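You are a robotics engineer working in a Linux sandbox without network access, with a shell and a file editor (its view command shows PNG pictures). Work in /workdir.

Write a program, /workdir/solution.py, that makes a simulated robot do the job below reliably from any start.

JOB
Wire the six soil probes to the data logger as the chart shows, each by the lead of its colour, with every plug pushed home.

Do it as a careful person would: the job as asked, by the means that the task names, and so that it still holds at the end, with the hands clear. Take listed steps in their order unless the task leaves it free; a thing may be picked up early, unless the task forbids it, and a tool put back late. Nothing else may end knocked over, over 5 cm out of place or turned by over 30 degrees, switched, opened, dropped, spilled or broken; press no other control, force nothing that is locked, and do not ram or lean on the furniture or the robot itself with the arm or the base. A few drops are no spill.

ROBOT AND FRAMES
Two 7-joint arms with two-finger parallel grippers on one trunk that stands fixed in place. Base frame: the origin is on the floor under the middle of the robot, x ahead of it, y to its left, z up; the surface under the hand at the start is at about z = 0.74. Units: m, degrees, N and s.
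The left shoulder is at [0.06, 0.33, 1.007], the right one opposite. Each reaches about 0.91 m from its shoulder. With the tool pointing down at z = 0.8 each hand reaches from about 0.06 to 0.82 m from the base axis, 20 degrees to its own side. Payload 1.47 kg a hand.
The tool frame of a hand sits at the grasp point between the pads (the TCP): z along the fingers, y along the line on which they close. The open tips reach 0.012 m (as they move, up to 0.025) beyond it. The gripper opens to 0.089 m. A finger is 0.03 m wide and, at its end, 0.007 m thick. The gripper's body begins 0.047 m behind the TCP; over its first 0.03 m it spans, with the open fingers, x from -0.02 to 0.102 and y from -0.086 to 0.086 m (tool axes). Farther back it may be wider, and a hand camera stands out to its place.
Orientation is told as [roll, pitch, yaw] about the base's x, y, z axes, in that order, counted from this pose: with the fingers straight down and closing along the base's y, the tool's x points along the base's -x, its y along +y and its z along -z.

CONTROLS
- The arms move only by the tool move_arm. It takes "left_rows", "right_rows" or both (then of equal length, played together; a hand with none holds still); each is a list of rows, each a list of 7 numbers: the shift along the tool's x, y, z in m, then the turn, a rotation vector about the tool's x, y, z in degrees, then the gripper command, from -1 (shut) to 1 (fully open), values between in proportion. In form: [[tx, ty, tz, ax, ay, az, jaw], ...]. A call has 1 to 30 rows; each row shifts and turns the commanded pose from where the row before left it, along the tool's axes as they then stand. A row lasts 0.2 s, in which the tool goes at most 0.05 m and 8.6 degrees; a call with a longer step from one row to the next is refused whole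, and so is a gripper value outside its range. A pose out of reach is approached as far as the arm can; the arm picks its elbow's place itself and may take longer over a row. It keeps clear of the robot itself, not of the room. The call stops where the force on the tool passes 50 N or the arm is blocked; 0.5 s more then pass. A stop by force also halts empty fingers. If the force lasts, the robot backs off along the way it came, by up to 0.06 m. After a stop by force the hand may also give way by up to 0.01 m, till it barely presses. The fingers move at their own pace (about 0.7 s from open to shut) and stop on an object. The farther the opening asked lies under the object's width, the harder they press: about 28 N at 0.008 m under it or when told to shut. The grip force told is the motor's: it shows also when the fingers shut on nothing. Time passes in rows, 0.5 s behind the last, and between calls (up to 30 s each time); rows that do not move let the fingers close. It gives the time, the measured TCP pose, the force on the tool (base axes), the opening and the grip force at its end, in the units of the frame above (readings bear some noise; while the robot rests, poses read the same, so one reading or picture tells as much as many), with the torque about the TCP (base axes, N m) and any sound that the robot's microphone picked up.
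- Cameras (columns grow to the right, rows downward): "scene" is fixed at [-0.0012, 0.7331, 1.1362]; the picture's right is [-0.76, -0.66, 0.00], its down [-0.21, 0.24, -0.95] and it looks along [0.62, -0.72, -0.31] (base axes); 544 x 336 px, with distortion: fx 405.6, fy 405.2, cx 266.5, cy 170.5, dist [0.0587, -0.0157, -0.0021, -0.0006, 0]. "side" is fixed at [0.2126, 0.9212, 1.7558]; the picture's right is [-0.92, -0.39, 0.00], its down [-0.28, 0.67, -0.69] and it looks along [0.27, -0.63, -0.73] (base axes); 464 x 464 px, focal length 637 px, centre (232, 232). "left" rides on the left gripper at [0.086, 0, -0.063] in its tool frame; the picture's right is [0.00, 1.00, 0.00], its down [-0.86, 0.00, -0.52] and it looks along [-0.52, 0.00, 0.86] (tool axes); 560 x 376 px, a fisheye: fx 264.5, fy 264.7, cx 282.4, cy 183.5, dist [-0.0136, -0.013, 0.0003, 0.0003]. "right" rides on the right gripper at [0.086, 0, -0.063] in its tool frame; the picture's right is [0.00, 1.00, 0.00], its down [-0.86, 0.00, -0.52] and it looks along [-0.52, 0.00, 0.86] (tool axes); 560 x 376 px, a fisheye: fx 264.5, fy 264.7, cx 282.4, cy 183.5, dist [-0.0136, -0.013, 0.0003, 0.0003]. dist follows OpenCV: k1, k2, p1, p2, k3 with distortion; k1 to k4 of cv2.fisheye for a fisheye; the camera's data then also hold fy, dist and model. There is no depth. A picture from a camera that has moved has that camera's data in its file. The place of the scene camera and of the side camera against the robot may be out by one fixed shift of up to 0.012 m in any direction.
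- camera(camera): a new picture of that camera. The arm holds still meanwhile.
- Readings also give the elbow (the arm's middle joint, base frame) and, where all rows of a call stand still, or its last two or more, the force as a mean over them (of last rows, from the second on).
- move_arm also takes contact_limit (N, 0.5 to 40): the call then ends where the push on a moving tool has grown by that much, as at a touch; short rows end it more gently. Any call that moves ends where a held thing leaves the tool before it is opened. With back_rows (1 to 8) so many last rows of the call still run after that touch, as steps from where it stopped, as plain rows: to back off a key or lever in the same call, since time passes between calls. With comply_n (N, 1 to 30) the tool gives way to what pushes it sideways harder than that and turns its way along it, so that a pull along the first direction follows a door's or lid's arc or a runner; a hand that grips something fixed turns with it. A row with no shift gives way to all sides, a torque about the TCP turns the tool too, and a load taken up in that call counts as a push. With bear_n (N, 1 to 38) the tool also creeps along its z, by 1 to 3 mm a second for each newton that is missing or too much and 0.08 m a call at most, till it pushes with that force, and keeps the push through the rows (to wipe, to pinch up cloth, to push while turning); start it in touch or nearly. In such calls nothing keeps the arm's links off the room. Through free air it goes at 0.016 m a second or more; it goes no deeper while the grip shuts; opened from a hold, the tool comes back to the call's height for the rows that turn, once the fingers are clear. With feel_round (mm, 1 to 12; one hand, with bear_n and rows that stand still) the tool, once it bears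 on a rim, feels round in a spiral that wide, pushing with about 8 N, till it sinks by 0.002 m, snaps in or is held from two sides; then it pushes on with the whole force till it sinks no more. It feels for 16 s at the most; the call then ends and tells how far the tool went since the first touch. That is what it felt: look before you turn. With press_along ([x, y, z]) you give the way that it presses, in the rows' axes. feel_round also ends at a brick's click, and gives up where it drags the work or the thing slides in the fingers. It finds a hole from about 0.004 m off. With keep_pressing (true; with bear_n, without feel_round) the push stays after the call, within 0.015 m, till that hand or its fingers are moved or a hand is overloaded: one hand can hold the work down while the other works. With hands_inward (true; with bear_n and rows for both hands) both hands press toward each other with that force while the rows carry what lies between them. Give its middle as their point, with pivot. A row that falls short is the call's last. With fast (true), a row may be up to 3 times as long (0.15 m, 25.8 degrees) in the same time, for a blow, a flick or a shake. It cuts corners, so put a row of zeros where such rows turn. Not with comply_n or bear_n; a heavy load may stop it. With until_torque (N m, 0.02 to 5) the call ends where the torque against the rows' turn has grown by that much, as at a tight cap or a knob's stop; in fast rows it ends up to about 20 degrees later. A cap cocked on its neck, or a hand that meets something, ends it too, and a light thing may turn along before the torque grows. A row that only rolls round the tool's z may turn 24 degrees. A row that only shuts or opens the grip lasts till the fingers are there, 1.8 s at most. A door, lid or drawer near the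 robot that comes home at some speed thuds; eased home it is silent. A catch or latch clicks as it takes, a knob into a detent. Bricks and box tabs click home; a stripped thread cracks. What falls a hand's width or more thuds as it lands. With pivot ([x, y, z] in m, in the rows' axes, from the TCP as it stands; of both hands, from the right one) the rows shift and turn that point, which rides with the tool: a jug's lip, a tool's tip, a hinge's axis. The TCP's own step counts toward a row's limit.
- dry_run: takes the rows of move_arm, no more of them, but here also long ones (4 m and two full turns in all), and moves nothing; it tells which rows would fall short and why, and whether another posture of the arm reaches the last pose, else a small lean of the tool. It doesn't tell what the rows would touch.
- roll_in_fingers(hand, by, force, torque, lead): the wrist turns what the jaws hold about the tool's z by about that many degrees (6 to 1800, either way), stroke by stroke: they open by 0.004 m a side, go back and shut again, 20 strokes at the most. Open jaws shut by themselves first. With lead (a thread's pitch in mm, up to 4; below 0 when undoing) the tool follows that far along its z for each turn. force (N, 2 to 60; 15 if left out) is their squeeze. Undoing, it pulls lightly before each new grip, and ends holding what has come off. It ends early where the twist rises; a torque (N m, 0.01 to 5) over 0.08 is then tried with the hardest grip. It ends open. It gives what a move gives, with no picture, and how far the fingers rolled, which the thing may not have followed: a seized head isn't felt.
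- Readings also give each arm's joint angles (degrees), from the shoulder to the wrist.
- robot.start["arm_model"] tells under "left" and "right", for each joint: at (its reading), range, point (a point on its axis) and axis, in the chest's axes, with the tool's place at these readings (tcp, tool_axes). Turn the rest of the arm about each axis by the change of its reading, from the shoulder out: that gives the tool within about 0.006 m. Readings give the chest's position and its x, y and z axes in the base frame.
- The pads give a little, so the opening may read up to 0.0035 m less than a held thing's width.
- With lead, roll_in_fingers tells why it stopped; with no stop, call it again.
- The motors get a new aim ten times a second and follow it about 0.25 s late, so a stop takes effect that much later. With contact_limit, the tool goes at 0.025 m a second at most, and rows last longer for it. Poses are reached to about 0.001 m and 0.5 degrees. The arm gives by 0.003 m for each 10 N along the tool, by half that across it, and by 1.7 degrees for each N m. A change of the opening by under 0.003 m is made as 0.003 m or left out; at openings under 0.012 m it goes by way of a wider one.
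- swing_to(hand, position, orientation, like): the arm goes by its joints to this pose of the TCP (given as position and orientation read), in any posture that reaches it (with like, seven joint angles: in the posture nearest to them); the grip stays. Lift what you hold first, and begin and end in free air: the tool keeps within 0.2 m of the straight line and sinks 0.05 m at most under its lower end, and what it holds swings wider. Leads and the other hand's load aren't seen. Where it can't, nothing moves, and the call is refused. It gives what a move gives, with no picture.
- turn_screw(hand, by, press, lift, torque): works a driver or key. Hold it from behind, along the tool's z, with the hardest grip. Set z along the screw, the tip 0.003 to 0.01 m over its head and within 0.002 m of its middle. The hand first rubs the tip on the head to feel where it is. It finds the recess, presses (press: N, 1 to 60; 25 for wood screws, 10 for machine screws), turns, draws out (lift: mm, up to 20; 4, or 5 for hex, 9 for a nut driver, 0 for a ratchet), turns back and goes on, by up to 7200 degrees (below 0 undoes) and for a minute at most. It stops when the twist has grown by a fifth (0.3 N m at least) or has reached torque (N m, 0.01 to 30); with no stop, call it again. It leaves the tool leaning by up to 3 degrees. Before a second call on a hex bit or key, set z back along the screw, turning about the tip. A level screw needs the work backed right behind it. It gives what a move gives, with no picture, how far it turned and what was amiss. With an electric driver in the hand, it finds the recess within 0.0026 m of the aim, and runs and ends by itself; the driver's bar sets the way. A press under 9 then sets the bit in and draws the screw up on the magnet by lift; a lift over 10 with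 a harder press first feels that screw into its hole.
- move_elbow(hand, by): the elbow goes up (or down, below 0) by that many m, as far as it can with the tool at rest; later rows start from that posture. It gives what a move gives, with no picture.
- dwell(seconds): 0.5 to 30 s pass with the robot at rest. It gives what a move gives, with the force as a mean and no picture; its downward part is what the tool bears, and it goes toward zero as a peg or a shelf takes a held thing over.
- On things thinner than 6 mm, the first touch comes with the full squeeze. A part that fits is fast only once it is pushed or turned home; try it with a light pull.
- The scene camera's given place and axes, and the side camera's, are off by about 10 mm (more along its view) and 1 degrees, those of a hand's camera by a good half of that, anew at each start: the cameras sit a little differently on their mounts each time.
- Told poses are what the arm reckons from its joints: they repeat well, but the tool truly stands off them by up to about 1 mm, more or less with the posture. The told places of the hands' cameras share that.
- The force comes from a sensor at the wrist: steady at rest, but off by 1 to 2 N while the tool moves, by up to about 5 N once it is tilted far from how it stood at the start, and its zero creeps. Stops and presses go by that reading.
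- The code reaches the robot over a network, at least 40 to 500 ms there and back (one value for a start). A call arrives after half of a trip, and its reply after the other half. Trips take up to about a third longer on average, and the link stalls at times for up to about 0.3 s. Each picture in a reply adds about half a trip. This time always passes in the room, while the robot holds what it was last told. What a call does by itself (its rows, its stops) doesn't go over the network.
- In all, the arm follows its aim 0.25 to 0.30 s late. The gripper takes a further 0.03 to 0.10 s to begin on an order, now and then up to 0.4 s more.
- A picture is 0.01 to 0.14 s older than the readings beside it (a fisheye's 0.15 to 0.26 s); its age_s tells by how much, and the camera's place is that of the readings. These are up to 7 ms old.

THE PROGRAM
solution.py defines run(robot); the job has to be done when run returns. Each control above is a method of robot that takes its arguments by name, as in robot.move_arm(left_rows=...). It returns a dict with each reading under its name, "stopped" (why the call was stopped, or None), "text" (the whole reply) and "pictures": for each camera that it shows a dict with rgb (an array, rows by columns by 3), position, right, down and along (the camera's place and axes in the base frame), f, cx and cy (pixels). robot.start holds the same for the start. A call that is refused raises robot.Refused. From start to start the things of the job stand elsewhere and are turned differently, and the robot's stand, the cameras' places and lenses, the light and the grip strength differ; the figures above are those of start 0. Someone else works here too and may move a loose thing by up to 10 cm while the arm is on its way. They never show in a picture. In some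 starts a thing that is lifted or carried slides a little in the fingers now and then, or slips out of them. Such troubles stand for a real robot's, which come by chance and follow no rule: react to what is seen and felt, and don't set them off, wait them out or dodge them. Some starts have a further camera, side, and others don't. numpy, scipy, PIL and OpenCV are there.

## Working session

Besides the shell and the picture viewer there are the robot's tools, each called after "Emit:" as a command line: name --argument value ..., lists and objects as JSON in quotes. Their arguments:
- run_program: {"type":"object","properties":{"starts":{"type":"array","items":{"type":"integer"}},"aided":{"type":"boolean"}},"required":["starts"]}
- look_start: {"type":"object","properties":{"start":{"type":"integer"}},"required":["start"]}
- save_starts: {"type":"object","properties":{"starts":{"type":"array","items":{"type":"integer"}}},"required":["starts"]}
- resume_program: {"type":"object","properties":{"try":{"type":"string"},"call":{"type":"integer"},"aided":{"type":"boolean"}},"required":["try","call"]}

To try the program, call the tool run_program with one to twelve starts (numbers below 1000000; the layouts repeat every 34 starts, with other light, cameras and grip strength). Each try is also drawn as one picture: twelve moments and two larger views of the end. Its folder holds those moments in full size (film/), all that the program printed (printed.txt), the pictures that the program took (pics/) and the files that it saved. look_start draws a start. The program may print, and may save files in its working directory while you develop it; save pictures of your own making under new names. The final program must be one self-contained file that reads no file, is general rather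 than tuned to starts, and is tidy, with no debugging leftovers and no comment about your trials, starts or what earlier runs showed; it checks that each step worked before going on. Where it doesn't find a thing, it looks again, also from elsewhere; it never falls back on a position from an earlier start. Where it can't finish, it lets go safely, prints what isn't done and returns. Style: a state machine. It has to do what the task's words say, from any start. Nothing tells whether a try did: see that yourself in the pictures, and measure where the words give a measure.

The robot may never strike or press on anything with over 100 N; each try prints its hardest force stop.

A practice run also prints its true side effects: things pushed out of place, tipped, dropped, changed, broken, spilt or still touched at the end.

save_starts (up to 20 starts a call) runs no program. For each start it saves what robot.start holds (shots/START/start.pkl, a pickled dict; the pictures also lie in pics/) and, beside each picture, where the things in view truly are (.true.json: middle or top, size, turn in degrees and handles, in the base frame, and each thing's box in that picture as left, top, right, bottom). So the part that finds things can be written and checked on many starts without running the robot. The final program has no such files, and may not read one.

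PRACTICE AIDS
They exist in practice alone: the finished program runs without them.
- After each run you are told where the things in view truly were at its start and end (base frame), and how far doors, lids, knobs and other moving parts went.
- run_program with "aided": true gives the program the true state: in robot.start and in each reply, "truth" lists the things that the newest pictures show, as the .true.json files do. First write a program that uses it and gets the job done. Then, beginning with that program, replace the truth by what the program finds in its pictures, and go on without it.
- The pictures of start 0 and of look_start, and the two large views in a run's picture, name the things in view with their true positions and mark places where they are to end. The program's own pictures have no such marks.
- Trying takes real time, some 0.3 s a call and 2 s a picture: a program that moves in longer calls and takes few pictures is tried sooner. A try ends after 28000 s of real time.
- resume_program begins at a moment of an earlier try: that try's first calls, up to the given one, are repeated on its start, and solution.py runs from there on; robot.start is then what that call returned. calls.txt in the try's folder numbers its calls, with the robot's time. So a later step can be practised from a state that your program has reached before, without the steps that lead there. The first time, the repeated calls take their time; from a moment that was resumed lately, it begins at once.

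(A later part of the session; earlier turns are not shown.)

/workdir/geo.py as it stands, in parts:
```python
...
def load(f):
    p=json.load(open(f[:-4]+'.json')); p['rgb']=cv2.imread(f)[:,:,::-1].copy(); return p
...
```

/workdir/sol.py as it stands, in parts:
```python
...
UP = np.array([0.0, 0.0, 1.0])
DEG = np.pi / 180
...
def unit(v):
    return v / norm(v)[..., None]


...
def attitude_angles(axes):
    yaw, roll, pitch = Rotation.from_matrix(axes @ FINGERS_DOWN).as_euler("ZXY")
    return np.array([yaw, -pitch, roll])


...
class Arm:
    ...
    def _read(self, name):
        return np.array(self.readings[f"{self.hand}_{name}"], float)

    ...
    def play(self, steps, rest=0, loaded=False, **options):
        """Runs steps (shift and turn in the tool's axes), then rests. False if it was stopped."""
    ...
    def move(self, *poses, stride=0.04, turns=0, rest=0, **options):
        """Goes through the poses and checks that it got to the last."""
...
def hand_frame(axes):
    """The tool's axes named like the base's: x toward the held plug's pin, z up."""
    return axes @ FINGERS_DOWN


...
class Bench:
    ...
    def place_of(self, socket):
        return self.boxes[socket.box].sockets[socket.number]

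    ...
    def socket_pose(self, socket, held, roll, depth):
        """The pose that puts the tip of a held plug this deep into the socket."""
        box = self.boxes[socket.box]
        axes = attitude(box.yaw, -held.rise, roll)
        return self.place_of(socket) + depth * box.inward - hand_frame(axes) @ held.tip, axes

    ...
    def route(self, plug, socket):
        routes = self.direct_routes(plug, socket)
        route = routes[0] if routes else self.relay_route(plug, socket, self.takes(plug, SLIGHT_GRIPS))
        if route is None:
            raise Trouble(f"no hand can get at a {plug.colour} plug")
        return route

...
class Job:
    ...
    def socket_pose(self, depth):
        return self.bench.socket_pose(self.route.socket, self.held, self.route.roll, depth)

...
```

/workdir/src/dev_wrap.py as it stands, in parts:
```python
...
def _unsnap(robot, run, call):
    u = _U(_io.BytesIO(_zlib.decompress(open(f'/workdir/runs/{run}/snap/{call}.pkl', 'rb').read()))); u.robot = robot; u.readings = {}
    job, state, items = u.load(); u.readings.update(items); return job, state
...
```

```bash
cd /workdir && cat src/p5_arm.py src/p6_plan.py
```

```text
# ---------------------------------------------------------------- the arms

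FULL_GAP = 0.0888
TRAVEL_Z = 0.93


@dataclass(frozen=True)
class Posture:
    """A side for the elbow: its swivel, the span that counts as this side, and joint angles in degrees."""
    swivel: float
    span: tuple
    joints: tuple


ELBOW_IN = Posture(-60 * DEG, (-85 * DEG, -42 * DEG), (106, 52, -98, 106, 50, 86))
ELBOW_UP = {  # the right elbow never goes outward, as the wall is close on that side
    "right": Posture(-25 * DEG, (-42 * DEG, -14 * DEG), (107, 18, -83, 110, 19, 68)),
    "left": Posture(10 * DEG, (-6 * DEG, 35 * DEG), (25, 5, 5, 111, 0, 66)),
}


class Kinematics:
    """Where the elbow and the wrist stand for a pose of the tool.

    The swivel tells the elbow's place round the line from shoulder to wrist: 0 is on top, below 0 inward.
    """

    def __init__(self, start, hand):
        model = start["arm_model"][hand]
        points, axes = np.array(model["point"]), unit(np.array(model["axis"]))
        self.side = 1 if hand == "left" else -1
        self.shoulder = points[0] + start["chest position"]
        self.upper_arm, self.forearm = norm(points[3] - points[0]), norm(points[4] - points[3])
        self.crank = np.arccos(abs(unit(points[4] - points[3]) @ axes[4]))
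        self.hand_length = abs((model["tcp"] - points[4]) @ axes[6])
        self.hand_offset = norm(np.cross(model["tcp"] - points[4], axes[6]))

    def azimuth(self, place):
        return np.arctan2(place[1] - self.shoulder[1], place[0] - self.shoulder[0])

    def solve(self, place, axes, swivel):
        """The last joint's angle, the distance from shoulder to wrist, and the elbow's place."""
        fingers = axes[:, 2]
        top = place - self.hand_length * fingers - self.shoulder
        offset = unit(top)
        for _ in range(8):
            wrist = top - self.hand_offset * offset
            line, stretch = unit(wrist), norm(wrist)
            outward = unit(np.array([-line[1], line[0], 0]))
            bulge = np.cos(swivel) * np.cross(line, outward) + np.sin(swivel) * self.side * outward
            bend = np.arccos(np.clip((stretch ** 2 + self.forearm ** 2 - self.upper_arm ** 2)
                                     / (2 * stretch * self.forearm), -1, 1))
            ahead = np.cos(bend + self.crank) * line - np.sin(bend + self.crank) * bulge
            offset = unit(ahead - (ahead @ fingers) * fingers)
        elbow = self.shoulder + wrist - self.forearm * (np.cos(bend) * line - np.sin(bend) * bulge)
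        return -self.side * np.arctan2(offset @ axes[:, 1], -offset @ axes[:, 0]) % (2 * np.pi) - np.pi, stretch, elbow

    def within_reach(self, place, axes):
        """The place, drawn in toward the shoulder as far as it takes to get there with ease."""
        inward = unit(at_height(self.shoulder - place, 0))
        while self.solve(place, axes, 0)[1] > 0.6:
            place = place + 0.01 * inward
        return place

    def whole_turns(self, start, start_joint, goal, goal_joint):
        """The whole turns that the wrist's stop adds to the short way from one pose to another."""
        short_way = wrap(attitude_angles(goal[1])[0] - attitude_angles(start[1])[0])
        sweep = self.azimuth(goal[0]) - self.azimuth(start[0])
        return round((self.side * (goal_joint - start_joint) + sweep - short_way) / (2 * np.pi))


class Arm:
    """One arm with its gripper and camera. `readings` is shared by both arms and kept up to date."""

    def __init__(self, robot, hand, readings):
        self.robot, self.hand, self.readings = robot, hand, readings
        self.model = Kinematics(robot.start, hand)
        self.side = self.model.side
        self.jaw = 1.0
        self.mount, self.grey = np.zeros(6), np.zeros(3)
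        self.heard = ""
        self.aim = self.pose  # the commanded pose; the measured one scatters round it

    def _read(self, name):
        return np.array(self.readings[f"{self.hand}_{name}"], float)

    @property
    def place(self):
        return self._read("position")

    @property
    def axes(self):
        return Rotation.from_euler("xyz", self._read("orientation"), degrees=True).as_matrix() @ FINGERS_DOWN

    @property
    def pose(self):
        return self.place, self.axes

    @property
    def joints(self):
        return np.radians(self._read("joint angles"))

    @property
    def swivel(self):
        pose, elbow = self.pose, self._read("elbow")
        return min(np.arange(-100, 90, 5) * DEG, key=lambda swivel: norm(self.model.solve(*pose, swivel)[2] - elbow))

    @property
    def force(self):
        return self._read("contact_force")

    @property
    def gap(self):
        return float(self._read("finger_gap"))

    def _call(self, control, **arguments):
        """Returns whether the control ran to its end."""
        try:
            reply = control(**arguments)
        except self.robot.Refused as refusal:
            raise Trouble(f"the {self.hand} arm refused a move ({refusal})") from refusal
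        self.readings.update(reply)
        self.heard += "".join(line for line in reply["text"].splitlines() if line.startswith("heard"))
        return not reply["stopped"]

    def play(self, steps, rest=0, loaded=False, **options):
        """Runs steps (shift and turn in the tool's axes), then rests. False if it was stopped."""
        rows = [[*map(float, step), self.jaw] for step in [*steps, *np.zeros((rest, 6))]]
        ended = all(self._call(self.robot.move_arm, **{f"{self.hand}_rows": rows[i:i + 30]}, **options)
                    for i in range(0, len(rows), 30))
        place, axes = self.aim
        for step in steps:
            place, axes = place + axes @ step[:3], axes @ Rotation.from_rotvec(step[3:], degrees=True).as_matrix()
        trust = 0.0 if ended and loaded else 0.25 if ended and self.is_at(place, axes, 0.002) else 1.0
        turn = Rotation.from_matrix(self.axes @ axes.T).as_rotvec()
        self.aim = place + trust * (self.place - place), Rotation.from_rotvec(trust * turn).as_matrix() @ axes
        return ended

    def steps(self, *poses, stride=0.04, turns=0):
        """Steps through the poses. Each turn goes the short way, the first plus so many whole turns."""
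        place, angles, steps = self.aim[0], attitude_angles(self.aim[1]), []
        for goal, axes in poses:
            change = wrap(attitude_angles(axes) - angles) + [2 * np.pi * turns, 0, 0]
            count = int(max(1, np.ceil(norm(goal - place) / stride), np.ceil(np.abs(change).sum() / (8.4 * DEG))))
            for i in range(count):
                before, after = (attitude(*(angles + change * k / count)) for k in (i, i + 1))
                steps.append([*(goal - place) @ before / count,
                              *Rotation.from_matrix(before.T @ after).as_rotvec(degrees=True)])
            place, angles, turns = goal, angles + change, 0
        return steps

    def is_at(self, place, axes, within=0.006):
        return norm(self.place - place) < within and Rotation.from_matrix(self.axes.T @ axes).magnitude() < 3 * DEG

    def move(self, *poses, stride=0.04, turns=0, rest=0, **options):
        """Goes through the poses and checks that it got to the last."""
        if not self.play(self.steps(*poses, stride=stride, turns=turns), rest, **options):
            raise Trouble(f"the {self.hand} arm was stopped on its way")
        if not self.is_at(*poses[-1]):
            self.play(self.steps(poses[-1], stride=stride), rest, **options)
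        if not self.is_at(*poses[-1]):
            raise Trouble(f"the {self.hand} arm fell short of its goal")

    def feel_toward(self, place, force, stride):
        """Creeps toward a place. Returns whether it touched something on the way."""
        return not self.play(self.steps((place, self.aim[1]), stride=stride), contact_limit=force)

    def shift(self, by, **options):
        self.move((self.aim[0] + by, self.aim[1]), **options)

    def press(self, by):
        """Shifts the commanded pose of a hand that pushes on something."""
        self.play(self.steps((self.aim[0] + by, self.aim[1]), stride=0.003), rest=1, loaded=True)

    def set_gap(self, gap):
        self.jaw = 2 * gap / FULL_GAP - 1
        self.play([], rest=1)

    def rise(self):
        if self.place[2] < TRAVEL_Z - 0.02:
            self.move((at_height(self.place, TRAVEL_Z), self.axes))

    def travel(self, place, axes, rest=0):
        """Takes the empty hand to a pose in free air, turning the way that its wrist allows."""
        self.rise()
        self.move((place, axes), turns=self.turns_to(place, axes, self.swivel), rest=rest)

    def turns_to(self, place, axes, swivel):
        last_joint = self.model.solve(place, axes, swivel)[0]
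        return self.model.whole_turns(self.pose, self.joints[6], (place, axes), last_joint)

    def take_posture(self, posture, last_joint):
        """Swings the empty hand to a place in free air where the elbow can change sides."""
        self.rise()
        place = np.array([0.48, 0.08 * self.side, 0.98])
        last_joint = np.clip(last_joint, -135 * DEG, 135 * DEG)
        turn = last_joint - self.model.solve(place, attitude(0), posture.swivel)[0]
        axes, like = attitude(self.side * turn), [*posture.joints, last_joint / DEG]
        orientation = Rotation.from_matrix(axes @ FINGERS_DOWN).as_euler("xyz", degrees=True)
        if not self._call(self.robot.swing_to, hand=self.hand, position=place.tolist(),
                          orientation=orientation.tolist(), like=[float(angle) for angle in like]):
            self.aim = self.pose
            raise Trouble(f"the {self.hand} arm was stopped in a swing")
        self.aim = place, axes

    def adopt(self, posture, place, axes):
        """Puts the elbow on the posture's side, unless it is there, for work at this pose."""
        if not posture.span[0] <= self.swivel <= posture.span[1]:
            self.take_posture(posture, self.model.solve(place, axes, posture.swivel)[0])

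    def park(self, place):
        """Takes the empty hand out of the other's way. The right elbow goes inward, away from the wall."""
        axes = attitude(self.model.azimuth(place) - self.side * np.sign(self.joints[6]) * 45 * DEG)
        if self.hand == "right":
            self.adopt(ELBOW_IN, place, axes)
        self.travel(place, axes)

    def look(self):
        return View(self.robot.camera(camera=self.hand)["pictures"][self.hand], self.hand, self.mount, self.grey)


# ---------------------------------------------------------------- what is where, and what to do next

GRIP_GAP = 0.022
CARRY_HEIGHT = 0.09
CATCH_TRAVEL = 0.005  # the last part of the way into a socket, which takes a firm push
FINGER_DEPTH = 0.0245
FINGER_HALF_WIDTH = 0.015
FINGER_TIPS = np.array([[x, y, FINGER_DEPTH] for x in np.linspace(-0.016, 0.016, 9) for y in (-0.018, -0.011, 0.011, 0.018)])
GRIPPER_SECTIONS = np.array([  # tool z, least and greatest x, half width
    [0.0245, -0.016, 0.016, 0.018], [0.011, -0.016, 0.016, 0.025], [-0.018, -0.016, 0.016, 0.027],
    [-0.032, -0.014, 0.014, 0.044], [-0.043, -0.007, 0.007, 0.062], [-0.05, -0.007, 0.007, 0.062],
    [-0.045, -0.024, 0.024, 0.048], [-0.065, -0.026, 0.026, 0.053], [-0.085, -0.028, 0.028, 0.05],
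    [-0.105, -0.03, 0.03, 0.049], [-0.085, -0.055, -0.03, 0.018], [-0.05, 0.075, 0.108, 0.016]])
GRIPPER_HULL = np.array([[x, y, z] for z, low, high, half in GRIPPER_SECTIONS
                         for x in np.linspace(low, high, 3) for y in np.linspace(-half, half, 5)])
# Grips: lean and roll in degrees, and how many millimetres the barrel's middle lies ahead of the pads' middle.
# A firm grip lets the barrel's front stand out, so that it can be pushed home.
FIRM_GRIPS = [(5, 0, 7), (5, 7, 7), (5, -7, 7), (9, 0, 7), (5, 12, 7), (5, -12, 7), (12, 0, 7)]
SLIGHT_GRIPS = [(0, roll, ahead) for roll in (0, 7, -7, 12, -12, 16, -16, 20, -20, 25, -25)
                for ahead in (7, -5, 18, -16, 23)]
SOCKET_ROLLS = (0, 7, -7, 14, -14)


def hand_frame(axes):
    """The tool's axes named like the base's: x toward the held plug's pin, z up."""
    return axes @ FINGERS_DOWN


def parking(side, middle):
    """Where the hand of this side waits while the other one works round the middle."""
    return np.array([0.33, np.clip(middle[1] + 0.4 * side, -0.38, 0.56), 0.97])


@dataclass
class Route:
    """A way to take a plug into a socket or, with a spot, to a better place on the table."""
    arm: Arm
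    posture: Posture
    plug: Plug
    grip: tuple
    socket: Socket
    cost: float
    roll: float = 0.0
    spot: Plug = None


class Bench:
    """The boxes, the sockets and the loose plugs as last seen, and the routes that they allow."""

    def __init__(self, arms, boxes, sockets):
        self.arms, self.boxes, self.sockets = arms, boxes, sockets
        self.table_z = np.mean([box.middle[2] for box in boxes]) - SOCKET_HEIGHT
        self.loose = {colour: [] for colour in HUES}
        self.setbacks = dict.fromkeys(HUES, 0)
        self.points = table_grid(boxes)
        self.room = np.zeros(self.points.shape[:2])
        self.front = boxes[LOGGER].middle[0]  # the table reaches at least this far toward the robot
        self.stance = None  # the arm at work and its posture

    def place_of(self, socket):
        return self.boxes[socket.box].sockets[socket.number]

    def seated(self, socket):
        """The plug as it stands when it is home in the socket."""
        box = self.boxes[socket.box]
        return Plug(socket.colour, self.place_of(socket) - BARREL_HALF * box.inward, box.yaw)

    def resting(self, plug):
        """A loose plug as it can lie: flat on the table, unless it was clearly seen to lie on something."""
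        rise = plug.rise if abs(plug.rise) > 4 * DEG else 0.0
        lowest = self.table_z + BARREL_RADIUS + BARREL_HALF * abs(np.sin(rise))
        return replace(plug, middle=at_height(plug.middle, max(plug.middle[2], lowest)), rise=rise)

    def empty(self, colour):
        return [socket for socket in self.sockets if socket.colour == colour and not socket.done]

    def filled(self, box):
        return [socket.number for socket in self.sockets if socket.box == box and socket.done]

    def box_distance(self, points):
        return np.min([box.distance(points) for box in self.boxes], 0)

    def update(self, view):
        """Notes the plugs and the free room that the view shows. Returns the plugs."""
        points, visible = self.points, open_table(view, self.points, self.boxes)
        rays = unit(points - view.place)
        for socket in self.sockets:
            if socket.done:
                visible &= sum(self.seated(socket).outline(view.place, rays, 0.001)) < 0.1
        maps = {name: image * visible for name, image in colour_maps(view, points, MAP_STEP).items()}
        found = [plug for colour in HUES if self.empty(colour) for plug in find_plugs(maps, points, MAP_STEP, colour)]
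        for colour, plugs in self.loose.items():
            plugs = [replace(plug, score=0.98 * plug.score) for plug in plugs]
            self.loose[colour] = distinct(plugs + [plug for plug in found if plug.colour == colour])[:2]
        bare = visible & (sum(maps.values()) < 0.6) & (np.log(view.sample(points).max(2) + 6) > view.grey.max() - 1)
        for plug in found:
            bare &= norm(points - plug.tip) > 0.003
        bare = cv2.morphologyEx(bare.astype(np.uint8), cv2.MORPH_CLOSE, np.ones((2, 2), np.uint8))
        self.room = cv2.distanceTransform(bare, cv2.DIST_L2, 3) * MAP_STEP
        return found

    def forget(self, plug):
        self.loose[plug.colour] = [other for other in self.loose[plug.colour]
                                   if norm(other.middle - plug.middle) > 0.0125]

    def grip_pose(self, plug, grip):
        """The pose round a lying plug in which the fingers just touch the table."""
        lean, roll, ahead = grip
        axes = attitude(plug.yaw, lean * DEG, roll * DEG)
        line = plug.middle + ahead / 1000 * axes[:, 0]
        return line + axes[:, 2] * (self.table_z - (FINGER_TIPS @ axes[2]).min() - line[2]) / axes[2, 2], axes

    def socket_pose(self, socket, held, roll, depth):
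        """The pose that puts the tip of a held plug this deep into the socket."""
        box = self.boxes[socket.box]
        axes = attitude(box.yaw, -held.rise, roll)
        return self.place_of(socket) + depth * box.inward - hand_frame(axes) @ held.tip, axes

    def push_pose(self, socket, roll):
        """The pose with the fingers round the boot of a plug that is in its socket up to the catch."""
        box = self.boxes[socket.box]
        axes = attitude(box.yaw, 0, roll)
        back = CATCH_TRAVEL + 2 * BARREL_HALF + 0.002 + FINGER_HALF_WIDTH
        return self.place_of(socket) - back * box.inward - 0.013 * axes[:, 2], axes

    def clearance(self, place, axes):
        """How far the gripper stays from the boxes and from the plugs in them."""
        hull = place + GRIPPER_HULL @ axes.T
        return min([self.box_distance(hull).min()]
                   + [self.seated(socket).distance(hull).min() - 0.002 for socket in self.sockets if socket.done])

    def finger_room(self, plug, place, axes):
        """How far the fingers stay from the other loose plugs when they come down round this one."""
        tips = place + FINGER_TIPS @ axes.T
        tips[:, 2] = plug.middle[2]
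        return min([other.distance(tips).min() for plugs in self.loose.values() for other in plugs
                    if 0.01 < norm(other.middle - plug.middle) < 0.07 and other.score > 0.6], default=1.0)

    def last_joint(self, arm, posture, place, axes):
        """The last joint's angle at a pose, or None where the arm can't well get there."""
        angle, stretch, elbow = arm.model.solve(place, axes, posture.swivel)
        middle = self.boxes[LOGGER].middle
        apart = min(norm((point - parking(-arm.side, middle))[:2]) for point in (place, place + 0.08 * axes[:, 0]))
        if 0.24 < stretch < 0.627 and -158 * DEG < angle < 165 * DEG and apart > 0.19 and elbow[1] > middle[1] - 0.42:
            return angle
        return None

    def link(self, arm, posture, start, goal):
        """The whole turns that the arm needs between two poses, or None where it can't join them."""
        joints = [self.last_joint(arm, posture, *pose) for pose in (start, goal)]
        return None if None in joints else arm.model.whole_turns(start, joints[0], goal, joints[1])

    def takes(self, plug, grips, least_room=-1.0):
        """The ways to take hold of a plug, the cheapest first: cost, arm, posture, grip and pose."""
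        takes = []
        for grip in grips:
            pose = self.grip_pose(plug, grip)
            room = self.finger_room(plug, *pose)
            if room > least_room and self.clearance(*pose) > 0.004:
                cost = 0.002 * (grip[0] + abs(grip[1]) + abs(grip[2] - 7)) + 20 * max(0, 0.002 - room)
                takes += [(cost + 0.008 * ((arm, posture) != self.stance), arm, posture, grip, pose)
                          for arm in self.arms.values() for posture in (ELBOW_UP[arm.hand], ELBOW_IN)
                          if self.last_joint(arm, posture, *pose) is not None]
        return sorted(takes, key=lambda take: take[0])

    def direct_routes(self, plug, socket):
        """The routes that take the plug straight to the socket, the cheapest first."""
        routes = []
        for cost, arm, posture, grip, pose in self.takes(plug, FIRM_GRIPS, 0.0005):
            held = plug.seen_from(pose[0], hand_frame(pose[1]))
            for roll in np.radians(SOCKET_ROLLS):
                home = self.socket_pose(socket, held, roll, PIN_LENGTH + 0.008)
                if self.link(arm, posture, pose, home) == 0:
                    strain = max(0, abs(self.last_joint(arm, posture, *home)) / DEG - 145)
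                    routes.append(Route(arm, posture, plug, grip, socket, cost + 0.15 * abs(roll) + strain / 1000, roll))
                    break
        return sorted(routes, key=lambda route: route.cost)

    def relay_route(self, plug, socket, takes):
        """A route by one of the takes to a free spot from which the plug can go straight to the socket."""
        points, room = self.points[::16, ::16].reshape(-1, 3), self.room[::16, ::16].ravel()
        usable = (self.box_distance(points) > 0.085) & (points[:, 0] > self.front) & (room > 0.008)
        for other in self.sockets:
            if other.colour == plug.colour and other.done:
                usable &= norm(points - self.place_of(other)) < 0.42
        spots = [(norm(point - plug.middle) + 0.04 * abs(turn) + 8 * max(0, 0.032 - free),
                  replace(plug, middle=point, yaw=wrap(plug.yaw + turn), rise=0.0))
                 for point, free in zip(points[usable], room[usable]) for turn in np.arange(-150, 151, 30) * DEG]
        for effort, spot in sorted(spots, key=lambda entry: entry[0])[:500]:
            for cost, arm, posture, grip, pose in takes[:4]:
                if self.link(arm, posture, pose, self.grip_pose(spot, grip)) == 0:
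                    if self.direct_routes(spot, socket):
                        return Route(arm, posture, plug, grip, socket, cost + effort, spot=spot)
                    break
        return None

    def route(self, plug, socket):
        routes = self.direct_routes(plug, socket)
        route = routes[0] if routes else self.relay_route(plug, socket, self.takes(plug, SLIGHT_GRIPS))
        if route is None:
            raise Trouble(f"no hand can get at a {plug.colour} plug")
        return route

    def carry_path(self, start, goal):
        """Poses that take a held plug from one pose to another, low over the table and round the boxes."""
        angles = attitude_angles(start[1])
        turn = wrap(attitude_angles(goal[1]) - angles)
        poses = [(start[0] + 0.03 * UP, start[1])]
        for share in np.linspace(0, 1, 7):
            place = at_height(start[0] + share * (goal[0] - start[0]), self.table_z + CARRY_HEIGHT)
            axes = attitude(*(angles + share * turn))
            while self.box_distance(place) < 0.085 or self.clearance(place, axes) < 0.01:
                place = place - 0.005 * self.boxes[LOGGER].inward
            poses.append((place, axes))
        return poses + [goal]

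    def hindrance(self, plug, socket):
        """How much a lead in this socket would be in the way of picking up the other plugs."""
        box = self.boxes[socket.box]
        offsets = [other.middle - self.place_of(socket) for plugs in self.loose.values()
                   for other in plugs if other is not plug and self.empty(other.colour)]
        return sum(ramp(abs(offset @ box.across), 0.05, 0.025) * ramp(-offset @ box.inward, 0.16, 0.06)
                   for offset in offsets)

    def next_move(self):
        """The plug and the socket to go for next: first what lies near the boxes and free of other leads."""
        moves = []
        for colour, plugs in self.loose.items():
            sockets = self.empty(colour)
            plugs = plugs[:len(sockets)]
            effort = [[min([route.cost for route in self.direct_routes(plug, socket)], default=0.15)
                       for socket in sockets] for plug in plugs]
            for i, j in np.ndindex(len(plugs), len(sockets)):
                plug, socket = plugs[i], sockets[j]
                regret = effort[i][j] + effort[1 - i][1 - j] - effort[i][1 - j] - effort[1 - i][j] if len(plugs) > 1 else 0
                moves.append((min(self.box_distance(plug.middle), 0.16) + max(regret, 0) + 0.03 * len(sockets)
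                              + 0.15 * self.hindrance(plug, socket) + 0.5 * plug.crowding + 0.03 * self.setbacks[colour]
                              + 0.05 * norm(self.place_of(socket) - plug.middle), plug, socket))
        return min(moves, key=lambda move: move[0])[1:] if moves else None
```

```bash
cd /workdir && cat src/p1_geometry.py src/dev_wrap.py build.sh x_wr.py x_hold.py
```

```text
"""Wires six soil probes to a data logger as the chart behind the logger shows.

The hand cameras find the sockets, the chart and the plugs. A state machine then takes one plug
after the other from the table, feels it into its socket and pushes it home.
Lengths are in metres and angles in radians, unless they are said to be in degrees.
"""
from dataclasses import dataclass, field, replace
from enum import Enum, auto

import cv2
import numpy as np
from scipy.ndimage import maximum_filter
from scipy.optimize import least_squares, linear_sum_assignment
from scipy.spatial.transform import Rotation
from scipy.special import expit

UP = np.array([0.0, 0.0, 1.0])
DEG = np.pi / 180
HANDS = ("right", "left")
FINGERS_DOWN = np.diag([-1.0, 1.0, -1.0])


class Trouble(Exception):
    """A step did not work."""


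# ---------------------------------------------------------------- geometry

def wrap(angle):
    return (angle + np.pi) % (2 * np.pi) - np.pi


def norm(v):
    return np.linalg.norm(v, axis=-1)


def unit(v):
    return v / norm(v)[..., None]


def heading(yaw, rise=0.0):
    return np.array([np.cos(yaw) * np.cos(rise), np.sin(yaw) * np.cos(rise), np.sin(rise)])


def at_height(point, z):
    return np.array([point[0], point[1], z])


def grid(origin, right, down, columns, rows):
    return origin + columns[None, :, None] * right + rows[:, None, None] * down


def attitude(yaw, lean=0.0, roll=0.0):
    """Tool axes: the fingers lean toward the heading, and the whole is rolled about the heading."""
    return Rotation.from_euler("ZXY", [yaw, roll, -lean]).as_matrix() @ FINGERS_DOWN


def attitude_angles(axes):
    yaw, roll, pitch = Rotation.from_matrix(axes @ FINGERS_DOWN).as_euler("ZXY")
    return np.array([yaw, -pitch, roll])


class View:
    """A picture of a fisheye hand camera, with the camera's place."""

    def __init__(self, picture, hand, mount, grey=None):
        self.hand, self.grey = hand, grey
        self.rgb = np.asarray(picture["rgb"])
        self.focal = np.array([picture["f"], picture.get("fy", picture["f"])])
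        self.centre = np.array([picture["cx"], picture["cy"]])
        self.dist = np.array(picture["dist"], float)
        self.told_place = np.array(picture["position"], float)
        self.told_axes = np.column_stack([picture["right"], picture["down"], picture["along"]])
        self.remount(mount)

    def remount(self, mount):
        """Corrects the told place by a shift and a turn in the camera's own axes."""
        self.place = self.told_place + self.told_axes @ mount[:3]
        self.axes = self.told_axes @ Rotation.from_rotvec(mount[3:]).as_matrix()

    def _bent(self, angle):
        return angle * np.polyval([*self.dist[3::-1], 1.0], angle ** 2)

    def pixel(self, points):
        local = (points - self.place) @ self.axes
        radius = norm(local[..., :2]) + 1e-12
        scale = self._bent(np.arctan2(radius, local[..., 2])) / radius
        return local[..., :2] * scale[..., None] * self.focal + self.centre

    def ray(self, pixels):
        offset = (pixels - self.centre) / self.focal
        radius = angle = norm(offset) + 1e-12
        for _ in range(6):
            angle = angle + radius - self._bent(angle)
        sideways = offset * (np.sin(angle) / radius)[..., None]
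        return np.concatenate([sideways, np.cos(angle)[..., None]], -1) @ self.axes.T

    def shows(self, points, margin=6):
        pixels = self.pixel(points)
        inside = (pixels > margin) & (pixels < np.array(self.rgb.shape[1::-1]) - margin)
        return inside.all(-1) & (norm((pixels - self.centre) / self.focal) < 1.0)

    def sample(self, points, image=None):
        pixels = self.pixel(points).astype(np.float32)
        image = self.rgb if image is None else image
        return cv2.remap(image.astype(np.float32), pixels[..., 0], pixels[..., 1], cv2.INTER_LINEAR)




# DEV ONLY
import pickle as _pickle, time as _time, contextlib as _ctx, traceback as _tb, sys as _sys
class _Logged:
    def __init__(s, robot):
        s._r = robot; s.start = robot.start; s.Refused = robot.Refused; s.log = []; s._keep('start', {}, robot.start)
    def _keep(s, name, k, r):
        c = dict(r); c['pictures'] = {h: {a: (cv2.imencode('.png', np.ascontiguousarray(b))[1] if a == 'rgb' else b) for a, b in p.items()} for h, p in (r.get('pictures') or {}).items() if h in HANDS}
        s.log.append((name, k, c))
    def __getattr__(s, name):
        f = getattr(s._r, name)
        def call(**k):
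            try: r = f(**k)
            except s._r.Refused as e:
                s.log.append((name, k, str(e))); print(f'  #{len(s.log)-1} {name} REFUSED {e}'); raise
            s._keep(name, k, r); n = len(s.log) - 1
            h = k.get('hand') or ('left' if 'left_rows' in k else 'right')
            if name == 'camera': print(f'  #{n} camera {k["camera"]}')
            elif name == 'dry_run': print(f'  #{n} dry', r['text'][:300].replace('\n', ' | '))
            else:
                extra = [l[:60] for l in r['text'].split('\n') if not l.startswith(('left_', 'right_', 'chest', 'time_s')) and 'joints allow' not in l]
                print(f'  #{n} {name[:5]} {h[0]} {len(k.get(h+"_rows", []))}', r[h+'_position'], r[h+'_orientation'], 'q', np.round(r[h+'_joint angles']).astype(int).tolist(), 'F', r[h+'_contact_force'], 'gap', r[h+'_finger_gap'], 't', r['time_s'], '>> ' + ' | '.join(extra) if extra else '')
            return r
        return call
import os as _os, zlib as _zlib, io as _io
class _P(_pickle.Pickler):
    def persistent_id(s, o):
        if isinstance(o, _Logged): return 'robot'
        if isinstance(o, dict) and 'left_position' in o: return 'readings'
        if isinstance(o, np.ndarray) and o.dtype == float and o.ndim == 3 and o.shape[1] > 200: return ('points', o[0, 0].copy(), o.shape)
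        if isinstance(o, State): return ('state', o.name)
        if isinstance(o, type) and o.__module__ == Job.__module__: return ('class', o.__name__)
class _U(_pickle.Unpickler):
    def persistent_load(s, p):
        if p == 'robot': return s.robot
        if p == 'readings': return s.readings
        if p[0] == 'state': return State[p[1]]
        if p[0] == 'class': return globals()[p[1]]
        return grid(p[1], heading(0), heading(np.pi / 2), np.arange(p[2][1]) * MAP_STEP, np.arange(p[2][0]) * MAP_STEP)
def _snap(job, state):
    _os.makedirs('snap', exist_ok=True); b = _io.BytesIO(); _P(b).dump((job, state, list((k, v) for k, v in job.arm.readings.items() if k != 'pictures')))
    open(f'snap/{len(job.arm.robot.log) - 1}.pkl', 'wb').write(_zlib.compress(b.getvalue(), 1))
def _unsnap(robot, run, call):
    u = _U(_io.BytesIO(_zlib.decompress(open(f'/workdir/runs/{run}/snap/{call}.pkl', 'rb').read()))); u.robot = robot; u.readings = {}
    job, state, items = u.load(); u.readings.update(items); return job, state
_step = Job.step
def _logged_step(s, state):
    r = s.route; t = _time.process_time(); np.set_printoptions(precision=4, suppress=True, linewidth=200)
    d = ''
    if state.name in ('LOOK', 'GRIP') and r:
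        p = r.plug; d = f"{p.colour} {p.middle} yaw {p.yaw/DEG:.0f} sc {p.score:.2f} cr {p.crowding:.2f} > {r.socket.box}.{r.socket.number} {r.arm.hand} sw {r.posture.swivel/DEG:.0f} grip {r.grip} roll {r.roll/DEG:.0f}" + ('' if r.spot is None else f" spot {r.spot.middle} {r.spot.yaw/DEG:.0f}")
    if state.name == 'PLAN': d = ' '.join(f'[{b.middle[0]:.4f} {b.middle[1]:.4f} {b.middle[2]:.4f} {b.yaw/DEG:.1f}]' for b in s.bench.boxes)
    print(' ==', state.name, d, f'(cpu {t:.0f})')
    _snap(s, state)
    return _step(s, state)
Job.step = _logged_step
_run = run
if 'RESUME' in globals():
    def _run(robot):
        job, state = _unsnap(robot, *RESUME[:2]); robot.log += [robot.log[0]] * RESUME[1]; n = 0
        while state is not State.END and n < RESUME[2]: state = job.step(state); n += 1
def run(robot):
    r = _Logged(robot); t = _time.time()
    with open('out.txt', 'w', buffering=1) as f, _ctx.redirect_stdout(f):
        try: _run(r)
        except Exception: _tb.print_exc(file=f)
    _pickle.dump(r.log, open('log.pkl', 'wb'))
    L = [l for l in open('out.txt') if not l.startswith(' ')]
    print(''.join(l for l in L if not l.startswith('Not done'))[-400:], sum(l.startswith('Not done') for l in L), 'not done', len(r.log), 'calls', round(_time.time() - t), 's')
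#!/bin/bash
cd /workdir
cat src/p[1-9]*.py > sol.py
if [ "$1" = final ]; then cp sol.py solution.py
elif [ "$1" = resume ]; then (cat sol.py; echo "RESUME = ('$2', $3, ${4:-9999})"; cat src/dev_wrap.py) > solution.py
elif [ -n "$1" ]; then cat sol.py $1 src/dev_wrap.py > solution.py
else cat sol.py src/dev_wrap.py > solution.py; fi
python -m py_compile solution.py


JOINT_GIVE = np.radians([0.05, 0.08, 0.08, 0.07, 0.25, 0.25, 1.0])
def give(model, q):
    pts, ax = np.array(model['point'], float), unit(np.array(model['axis'], float)); pts = np.vstack([pts, model['tcp']])
    for i, a in enumerate(q - np.radians(model['at'])):
        R = Rotation.from_rotvec(ax[i] * a); pts[i:] = pts[i] + R.apply(pts[i:] - pts[i]); ax[i:] = R.apply(ax[i:])
    J = np.vstack([np.cross(ax, pts[7] - pts[:7]).T, ax.T])
    return J * JOINT_GIVE @ J.T


def run(robot):
    job, state = _unsnap(robot, *ST)
    arm, b = job.arm, job.bench; s = job.route.socket; box = b.boxes[s.box]; inw = box.inward
    model = _pickle.load(open(f'/workdir/runs/{ST[0]}/log.pkl', 'rb'))[0][2]['arm_model'][arm.hand]
    P0, R0 = job.socket_pose(-0.004)
    arm.move((P0, R0), rest=3)
    F0, M0 = arm.force, arm._read('wrist_torque')
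    B = np.column_stack([inw, -box.across, UP])
    centre = -np.sign((b.place_of(s) - box.middle) @ box.across) * box.across
    arm.play([], rest=3, bear_n=5, feel_round=3, press_along=(inw @ R0).tolist())
    felt = arm.place; pin = felt + hand_frame(arm.axes) @ job.held.tip - 0.0045 * inw
    def wrench():
        f = arm.force - F0
        return f, arm._read('wrist_torque') - M0 + np.cross((arm.place - pin) - inw * ((arm.place - felt) @ inw), f)
    def state():
        f, m = wrench()
        return f'{np.round((arm.place - felt) @ B * 1000, 1)} F {np.round(f @ B, 1)} M {np.round(m @ B, 2)} ang {np.round((attitude_angles(arm.axes) - attitude_angles(R0)) / DEG, 1)} {arm.heard}'
    print(' R felt', np.round((felt - P0) @ B * 1000, 1), state(), 'centre', np.round(centre @ B))
    def step(push, side, down):
        f, m = wrench(); m = m - inw * (m @ inw); lever = arm.place - pin
        df = np.clip(-(push * inw + side * centre - down * UP) - f, -5, 5)
        d = -0.9 * give(model, arm.joints) @ np.r_[df, -m - np.cross(lever, df)]
        turn = np.clip(10 * m, -1.5, 1.5) * DEG
        d += np.r_[-0.00007 * df + np.cross(turn, lever), turn]
        arm.play([[*d[:3] @ arm.axes, *np.degrees(d[3:]) @ arm.axes]], rest=2, loaded=True)
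        print(' R', push, side, down, state())
    arm.heard = ''
    for push in (4, 7, 10, 12, 13, 14, 15, 16, 17, 18, 19, 20, 21, 22):
        k = min(1, push / 10)
        step(push, SIDE * k, DOWN * k)
        if 'snap' in arm.heard or (arm.place - felt) @ inw > 0.005: break
    if 'snap' in arm.heard:
        arm.heard = ''; home = arm.place
        for push in range(12, 30, 2):
            step(push, SIDE, DOWN)
            if (arm.place - home) @ inw > 0.003: break


def settle(arm, target, zero, rounds=4, within=1.0):
    for k in range(rounds):
        miss = arm.force - zero - target
        if np.abs(miss).max() < within: break
        arm.play(arm.steps((arm.aim[0] + np.clip(miss / 4000, -0.004, 0.004), arm.aim[1]), stride=0.003), rest=2, loaded=True)


def hold_logger(job, aside=0.03):
    b = job.bench; box = b.boxes[LOGGER]; arm = job.arms[HANDS[job.arm.hand == HANDS[0]]]
    top = box.middle + 0.055 * box.inward - arm.side * aside * box.across + (0.088 - 0.045) * UP
    yaw = arm.model.azimuth(top)
    axes = attitude(yaw + arm.side * 0 * DEG, 25 * DEG)
    axes = axes @ Rotation.from_rotvec([0, 0, -arm.side * 70 * DEG]).as_matrix()
    place = top - 0.027 * axes[:, 2]
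    arm.set_gap(0)
    arm.adopt(ELBOW_UP[arm.hand], place + 0.1 * UP, axes)
    arm.travel(place + 0.1 * UP, axes)
    arm.move((place + 0.015 * UP, axes), rest=2)
    zero = arm.force
    arm.feel_toward(place - 0.01 * UP, 3, 0.002)
    settle(arm, np.array([3, 0, 36]), zero, 10, 2)
    print(' R hold', arm.force - zero)
    return arm


def run(robot):
    job, state = _unsnap(robot, '022_start29', 70)
    arm, b = job.arm, job.bench; s = job.route.socket; box = b.boxes[s.box]; inw = box.inward
    P0, R0 = arm.pose; F0 = job.unloaded
    other = hold_logger(job, 0.04)
    def tilt():
        T = [t for t in robot.camera(camera='left').get('truth', []) if t['name'] == 'probe plug' and norm(np.array(t['centre']) - b.place_of(s)) < 0.04]
        return [(t['centre'], t['tilt']) for t in T]
    arm.play(arm.steps((P0 - 0.014 * inw, R0), stride=0.003), rest=2)
    F0, M0 = arm.force, arm._read('wrist_torque')
    tip = hand_frame(R0) @ job.held.tip
    def state():
        f = arm.force - F0; m = arm._read('wrist_torque') - M0 + np.cross(-(tip - 0.0045 * inw), f)
        return f'{np.round((arm.place - P0) * 1000, 1)} F {np.round(f, 1)} M {np.round(m, 2)} pitch {attitude_angles(arm.axes)[1] / DEG:.1f}'
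    for side, down, pitch, comply in CASES:
        R = attitude(*(attitude_angles(R0) + [0, pitch * DEG, 0]))
        pre = P0 + tip - hand_frame(R) @ job.held.tip - 0.013 * inw
        arm.move((pre, R), rest=1)
        arm.play([], rest=3, bear_n=5, feel_round=3, press_along=(inw @ R).tolist())
        arm.aim = arm.pose
        print(' R case', side, down, pitch, comply, 'felt', state())
        arm.heard = ''
        for f in range(11, 27):
            load = arm.force - F0
            sh = np.clip((load[2] - down) / 4000, -0.0015, 0.0015) * UP + np.clip((load @ box.across - side) / 4000, -0.0015, 0.0015) * box.across
            if f == 11 and (down or side):
                for k in range(4):
                    load = arm.force - F0
                    arm.press(np.clip((load[2] - down) / 3500, -0.002, 0.002) * UP + np.clip((load @ box.across - side) / 3500, -0.002, 0.002) * box.across)
            last = state()
            arm.play([], rest=4, bear_n=f, press_along=(inw @ R).tolist(), **({'comply_n': 1} if comply else {}))
            if 'snap' in arm.heard or (arm.place - P0) @ inw > 0.012: break
            if f == 11: T = tilt()
        print(' R    before', last, T, '\n R    set', f, arm.heard, state())
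        arm.aim = arm.pose
        most = 0
        for k in range(12):
            arm.press(-0.002 * inw); most = max(most, (arm.force - F0) @ inw)
            if (arm.place - P0) @ inw < -0.004: break
        print(' R    pull', round(most, 1), 'holder', other.force, other.place)
        arm.play(arm.steps((arm.place - 0.01 * inw, arm.axes), stride=0.003))
```

View /workdir/start0/pics/000_side.png

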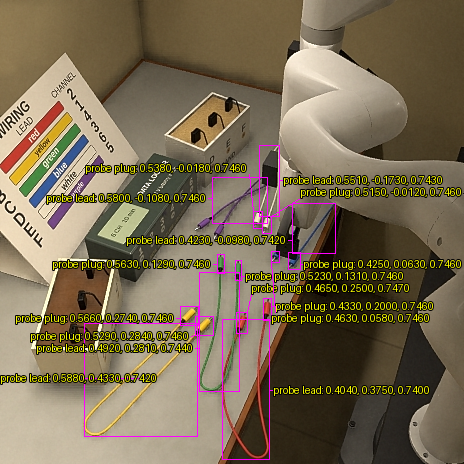

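View /workdir/start0/pics/000_scene.png

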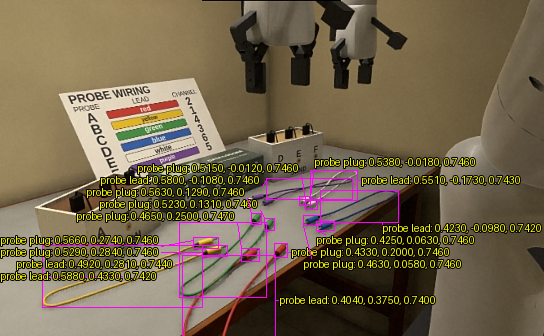

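```bash
cd /workdir && cat > x_lib.py <<'EOF'


def pop():
    import fcntl
    with open('/workdir/queue.txt', 'r+') as f:
        fcntl.flock(f, fcntl.LOCK_EX); L = f.read().splitlines(); f.seek(0); f.truncate(); f.write('\n'.join(L[1:]) + '\n')
    print(' R params', L[0]); return eval(f'dict({L[0]})')


JOINT_GIVE = np.radians([0.05, 0.08, 0.08, 0.07, 0.25, 0.25, 1.0])
def give(model, q):
    pts, ax = np.array(model['point'], float), unit(np.array(model['axis'], float)); pts = np.vstack([pts, model['tcp']])
    for i, a in enumerate(q - np.radians(model['at'])):
        R = Rotation.from_rotvec(ax[i] * a); pts[i:] = pts[i] + R.apply(pts[i:] - pts[i]); ax[i:] = R.apply(ax[i:])
    J = np.vstack([np.cross(ax, pts[7] - pts[:7]).T, ax.T])
    return J * JOINT_GIVE @ J.T


class Rig:
    def __init__(s, robot, st, roll=None):
        s.robot = robot
        s.job, _ = _unsnap(robot, *st); job = s.job
        s.arm, s.b = job.arm, job.bench; s.s = job.route.socket; s.box = s.b.boxes[s.s.box]; s.inw = s.box.inward
        s.model = _pickle.load(open(f'/workdir/runs/{st[0]}/log.pkl', 'rb'))[0][2]['arm_model'][s.arm.hand]
        s.B = np.column_stack([s.inw, -s.box.across, UP])
        s.centre = -np.sign((s.b.place_of(s.s) - s.box.middle) @ s.box.across + 1e-6) * s.box.across
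        if roll is not None: job.route.roll = roll * DEG
    def feel(s, n=5):
        arm = s.arm
        s.P0, s.R0 = s.job.socket_pose(-0.004)
        arm.move((s.P0, s.R0), rest=3)
        s.F0, s.M0 = arm.force, arm._read('wrist_torque')
        arm.play([], rest=3, bear_n=n, feel_round=3, press_along=(s.inw @ s.R0).tolist())
        s.felt = arm.place; s.pin = s.felt + hand_frame(arm.axes) @ s.job.held.tip - 0.0045 * s.inw
        arm.heard = ''
        print(' R felt', np.round((s.felt - s.P0) @ s.B * 1000, 1), s.state(), 'centre', np.round(s.centre @ s.B))
    def wrench(s):
        f = s.arm.force - s.F0
        return f, s.arm._read('wrist_torque') - s.M0 + np.cross((s.arm.place - s.pin) - s.inw * ((s.arm.place - s.felt) @ s.inw), f)
    def depth(s): return (s.arm.place - s.felt) @ s.inw
    def state(s):
        f, m = s.wrench(); arm = s.arm
        return f'{np.round((arm.place - s.felt) @ s.B * 1000, 1)} F {np.round(f @ s.B, 1)} M {np.round(m @ s.B, 2)} ang {np.round((attitude_angles(arm.axes) - attitude_angles(s.R0)) / DEG, 1)} {arm.heard}'
    def step(s, push, side=0, down=0, quiet=False):
        arm = s.arm
        f, m = s.wrench(); m = m - s.inw * (m @ s.inw); lever = arm.place - s.pin
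        df = np.clip(-(push * s.inw + side * s.centre - down * UP) - f, -5, 5)
        d = -0.9 * give(s.model, arm.joints) @ np.r_[df, -m - np.cross(lever, df)]
        turn = np.clip(10 * m, -1.5, 1.5) * DEG
        d += np.r_[-0.00007 * df + np.cross(turn, lever), turn]
        arm.play([[*d[:3] @ arm.axes, *np.degrees(d[3:]) @ arm.axes]], rest=2, loaded=True)
        if not quiet: print(' R', push, side, down, s.state())
EOF
cat > x_thr.py <<'EOF'
def run(robot):
    p = pop(); r = Rig(robot, p['st'], p.get('roll')); r.feel()
    for push in (4, 7, 9, 10, 11, 12, 13, 14, 15, 16, 17, 18, 19, 20, 21, 22):
        k = min(1, push / 10)
        r.step(push, p.get('side', 0) * k, p.get('down', 0) * k, quiet=push < 9)
        if 'snap' in r.arm.heard or r.depth() > 0.006: break
EOF
cat x_lib.py x_thr.py > x1.py; ./build.sh x1.py
cat > queue.txt <<'EOF'
st=('022_start29',163)
st=('022_start29',163),down=6
st=('022_start29',163),down=12
EOF
ls runs/022_start29/snap runs/022_start0/snap | tr '\n' ' '
```

```text
runs/022_start0/snap: 0.pkl 100.pkl 101.pkl 103.pkl 108.pkl 112.pkl 116.pkl 125.pkl 126.pkl 127.pkl 129.pkl 133.pkl 136.pkl 140.pkl 146.pkl 148.pkl 151.pkl 160.pkl 161.pkl 162.pkl 164.pkl 171.pkl 172.pkl 173.pkl 178.pkl 182.pkl 191.pkl 194.pkl 199.pkl 208.pkl 209.pkl 210.pkl 212.pkl 218.pkl 219.pkl 220.pkl 225.pkl 228.pkl 237.pkl 238.pkl 239.pkl 241.pkl 249.pkl 250.pkl 251.pkl 256.pkl 259.pkl 268.pkl 269.pkl 270.pkl 272.pkl 278.pkl 35.pkl 40.pkl 49.pkl 50.pkl 51.pkl 53.pkl 56.pkl 59.pkl 65.pkl 74.pkl 75.pkl 76.pkl 78.pkl 83.pkl 86.pkl 90.pkl 99.pkl  runs/022_start29/snap: 0.pkl 105.pkl 106.pkl 107.pkl 112.pkl 114.pkl 123.pkl 124.pkl 125.pkl 127.pkl 133.pkl 136.pkl 138.pkl 146.pkl 149.pkl 152.pkl 161.pkl 162.pkl 163.pkl 165.pkl 174.pkl 35.pkl 40.pkl 48.pkl 51.pkl 57.pkl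 66.pkl 67.pkl 68.pkl 70.pkl 77.pkl 78.pkl 79.pkl 84.pkl 86.pkl 95.pkl 96.pkl 97.pkl 99.pkl 
```

Emit:
resume_program --try "022_start29" --call 163

```text
start 29: the program ran to its end; ended at 388 s after 12 calls; force stops 0; side effects: white lead b is still touched; picture: runs/035_start29/film.png
truly, at the start (base frame, m): probe lead middle [0.387, 0.315, 0.744]; probe plug middle [0.321, 0.168, 0.746], turned 4.0 degrees; probe plug middle [0.361, 0.156, 0.746], turned 19.0 degrees; probe lead middle [0.466, 0.474, 0.743]; probe plug middle [0.433, 0.317, 0.747], turned -45.0 degrees; probe plug middle [0.471, 0.314, 0.746], turned 132.0 degrees; probe lead middle [0.38, 0.313, 0.744]; probe plug middle [0.433, 0.164, 0.746], turned -158.0 degrees; probe plug middle [0.469, 0.177, 0.746], turned -158.0 degrees; probe lead middle [0.377, -0.094, 0.743]; probe plug middle [0.337, 0.068, 0.746], turned -172.0 degrees; probe plug middle [0.375, 0.06, 0.746], turned 6.0 degrees; probe lead middle [0.446, -0.118, 0.742]; probe plug middle [0.419, 0.041, 0.746], turned 127.0 degrees; probe plug middle [0.456, 0.043, 0.746], turned 25.0 degrees; probe lead middle [0.52, -0.099, 0.742]
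truly, at the end (base frame, m): probe lead middle [0.387, 0.314, 0.743]; probe plug middle [0.321, 0.168, 0.747], turned 45.0 degrees; probe plug middle [0.36, 0.155, 0.747], turned 168.0 degrees; probe lead middle [0.461, 0.427, 0.743]; probe plug middle [0.429, 0.3, 0.747], turned -88.0 degrees; probe plug middle [0.514, 0.251, 0.747], turned -162.0 degrees; probe lead middle [0.384, 0.311, 0.744]; probe plug middle [0.433, 0.164, 0.747], turned -158.0 degrees; probe plug middle [0.471, 0.17, 0.747], turned -154.0 degrees; probe lead middle [0.376, -0.094, 0.743]; probe plug middle [0.337, 0.068, 0.746], turned -171.0 degrees; probe plug middle [0.375, 0.06, 0.746], turned 5.0 degrees; probe lead middle [0.432, -0.155, 0.749]; probe plug middle [0.421, 0.015, 0.747], turned 163.0 degrees; probe plug middle [0.562, -0.109, 0.785], turned 170.0 degrees; probe lead middle [0.521, -0.098, 0.743]
 0 not done 13 calls 17 s
```

Emit:
resume_program --try "022_start29" --call 163

```text
start 29: the program ran to its end; ended at 390 s after 13 calls; force stops 0; side effects: white lead b is still touched; picture: runs/036_start29/film.png
truly, at the start (base frame, m): probe lead middle [0.387, 0.315, 0.744]; probe plug middle [0.321, 0.168, 0.746], turned 4.0 degrees; probe plug middle [0.361, 0.156, 0.746], turned 19.0 degrees; probe lead middle [0.466, 0.474, 0.743]; probe plug middle [0.433, 0.317, 0.747], turned -45.0 degrees; probe plug middle [0.471, 0.314, 0.746], turned 132.0 degrees; probe lead middle [0.38, 0.313, 0.744]; probe plug middle [0.433, 0.164, 0.746], turned -158.0 degrees; probe plug middle [0.469, 0.177, 0.746], turned -158.0 degrees; probe lead middle [0.377, -0.094, 0.743]; probe plug middle [0.337, 0.068, 0.746], turned -172.0 degrees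; probe plug middle [0.375, 0.06, 0.746], turned 6.0 degrees; probe lead middle [0.446, -0.118, 0.742]; probe plug middle [0.419, 0.041, 0.746], turned 127.0 degrees; probe plug middle [0.456, 0.043, 0.746], turned 25.0 degrees; probe lead middle [0.52, -0.099, 0.742]
truly, at the end (base frame, m): probe lead middle [0.387, 0.314, 0.743]; probe plug middle [0.321, 0.168, 0.747], turned 45.0 degrees; probe plug middle [0.36, 0.155, 0.747], turned 168.0 degrees; probe lead middle [0.461, 0.427, 0.743]; probe plug middle [0.429, 0.3, 0.747], turned -88.0 degrees; probe plug middle [0.514, 0.251, 0.747], turned -162.0 degrees; probe lead middle [0.384, 0.311, 0.744]; probe plug middle [0.433, 0.164, 0.747], turned -158.0 degrees; probe plug middle [0.471, 0.17, 0.747], turned -154.0 degrees; probe lead middle [0.376, -0.094, 0.743]; probe plug middle [0.337, 0.068, 0.746], turned -171.0 degrees; probe plug middle [0.375, 0.06, 0.746], turned 5.0 degrees; probe lead middle [0.432, -0.154, 0.749]; probe plug middle [0.421, 0.015, 0.747], turned 162.0 degrees; probe plug middle [0.562, -0.109, 0.785], turned 23.0 degrees; probe lead middle [0.521, -0.098, 0.743]
 0 not done 14 calls 17 s
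```

Emit:
resume_program --try "022_start29" --call 163

```text
start 29: the program ran to its end; ended at 392 s after 14 calls; force stops 0; side effects: white lead b is still touched; sand box is still touched; picture: runs/037_start29/film.png
truly, at the start (base frame, m): probe lead middle [0.387, 0.315, 0.744]; probe plug middle [0.321, 0.168, 0.746], turned 4.0 degrees; probe plug middle [0.361, 0.156, 0.746], turned 19.0 degrees; probe lead middle [0.466, 0.474, 0.743]; probe plug middle [0.433, 0.317, 0.747], turned -45.0 degrees; probe plug middle [0.471, 0.314, 0.746], turned 132.0 degrees; probe lead middle [0.38, 0.313, 0.744]; probe plug middle [0.433, 0.164, 0.746], turned -158.0 degrees; probe plug middle [0.469, 0.177, 0.746], turned -158.0 degrees; probe lead middle [0.377, -0.094, 0.743]; probe plug middle [0.337, 0.068, 0.746], turned -172.0 degrees; probe plug middle [0.375, 0.06, 0.746], turned 6.0 degrees; probe lead middle [0.446, -0.118, 0.742]; probe plug middle [0.419, 0.041, 0.746], turned 127.0 degrees; probe plug middle [0.456, 0.043, 0.746], turned 25.0 degrees; probe lead middle [0.52, -0.099, 0.742]
truly, at the end (base frame, m): probe lead middle [0.387, 0.314, 0.743]; probe plug middle [0.321, 0.168, 0.747], turned 45.0 degrees; probe plug middle [0.36, 0.155, 0.747], turned 168.0 degrees; probe lead middle [0.461, 0.427, 0.743]; probe plug middle [0.429, 0.3, 0.747], turned -88.0 degrees; probe plug middle [0.514, 0.251, 0.747], turned -162.0 degrees; probe lead middle [0.384, 0.311, 0.744]; probe plug middle [0.433, 0.164, 0.747], turned -158.0 degrees; probe plug middle [0.471, 0.17, 0.747], turned -154.0 degrees; probe lead middle [0.376, -0.094, 0.743]; probe plug middle [0.337, 0.067, 0.747], turned -175.0 degrees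; probe plug middle [0.375, 0.06, 0.747], turned 11.0 degrees; probe lead middle [0.432, -0.154, 0.748]; probe plug middle [0.421, 0.015, 0.747], turned 156.0 degrees; probe plug middle [0.561, -0.108, 0.784], turned 26.0 degrees; probe lead middle [0.521, -0.098, 0.743]
 0 not done 15 calls 16 s
```

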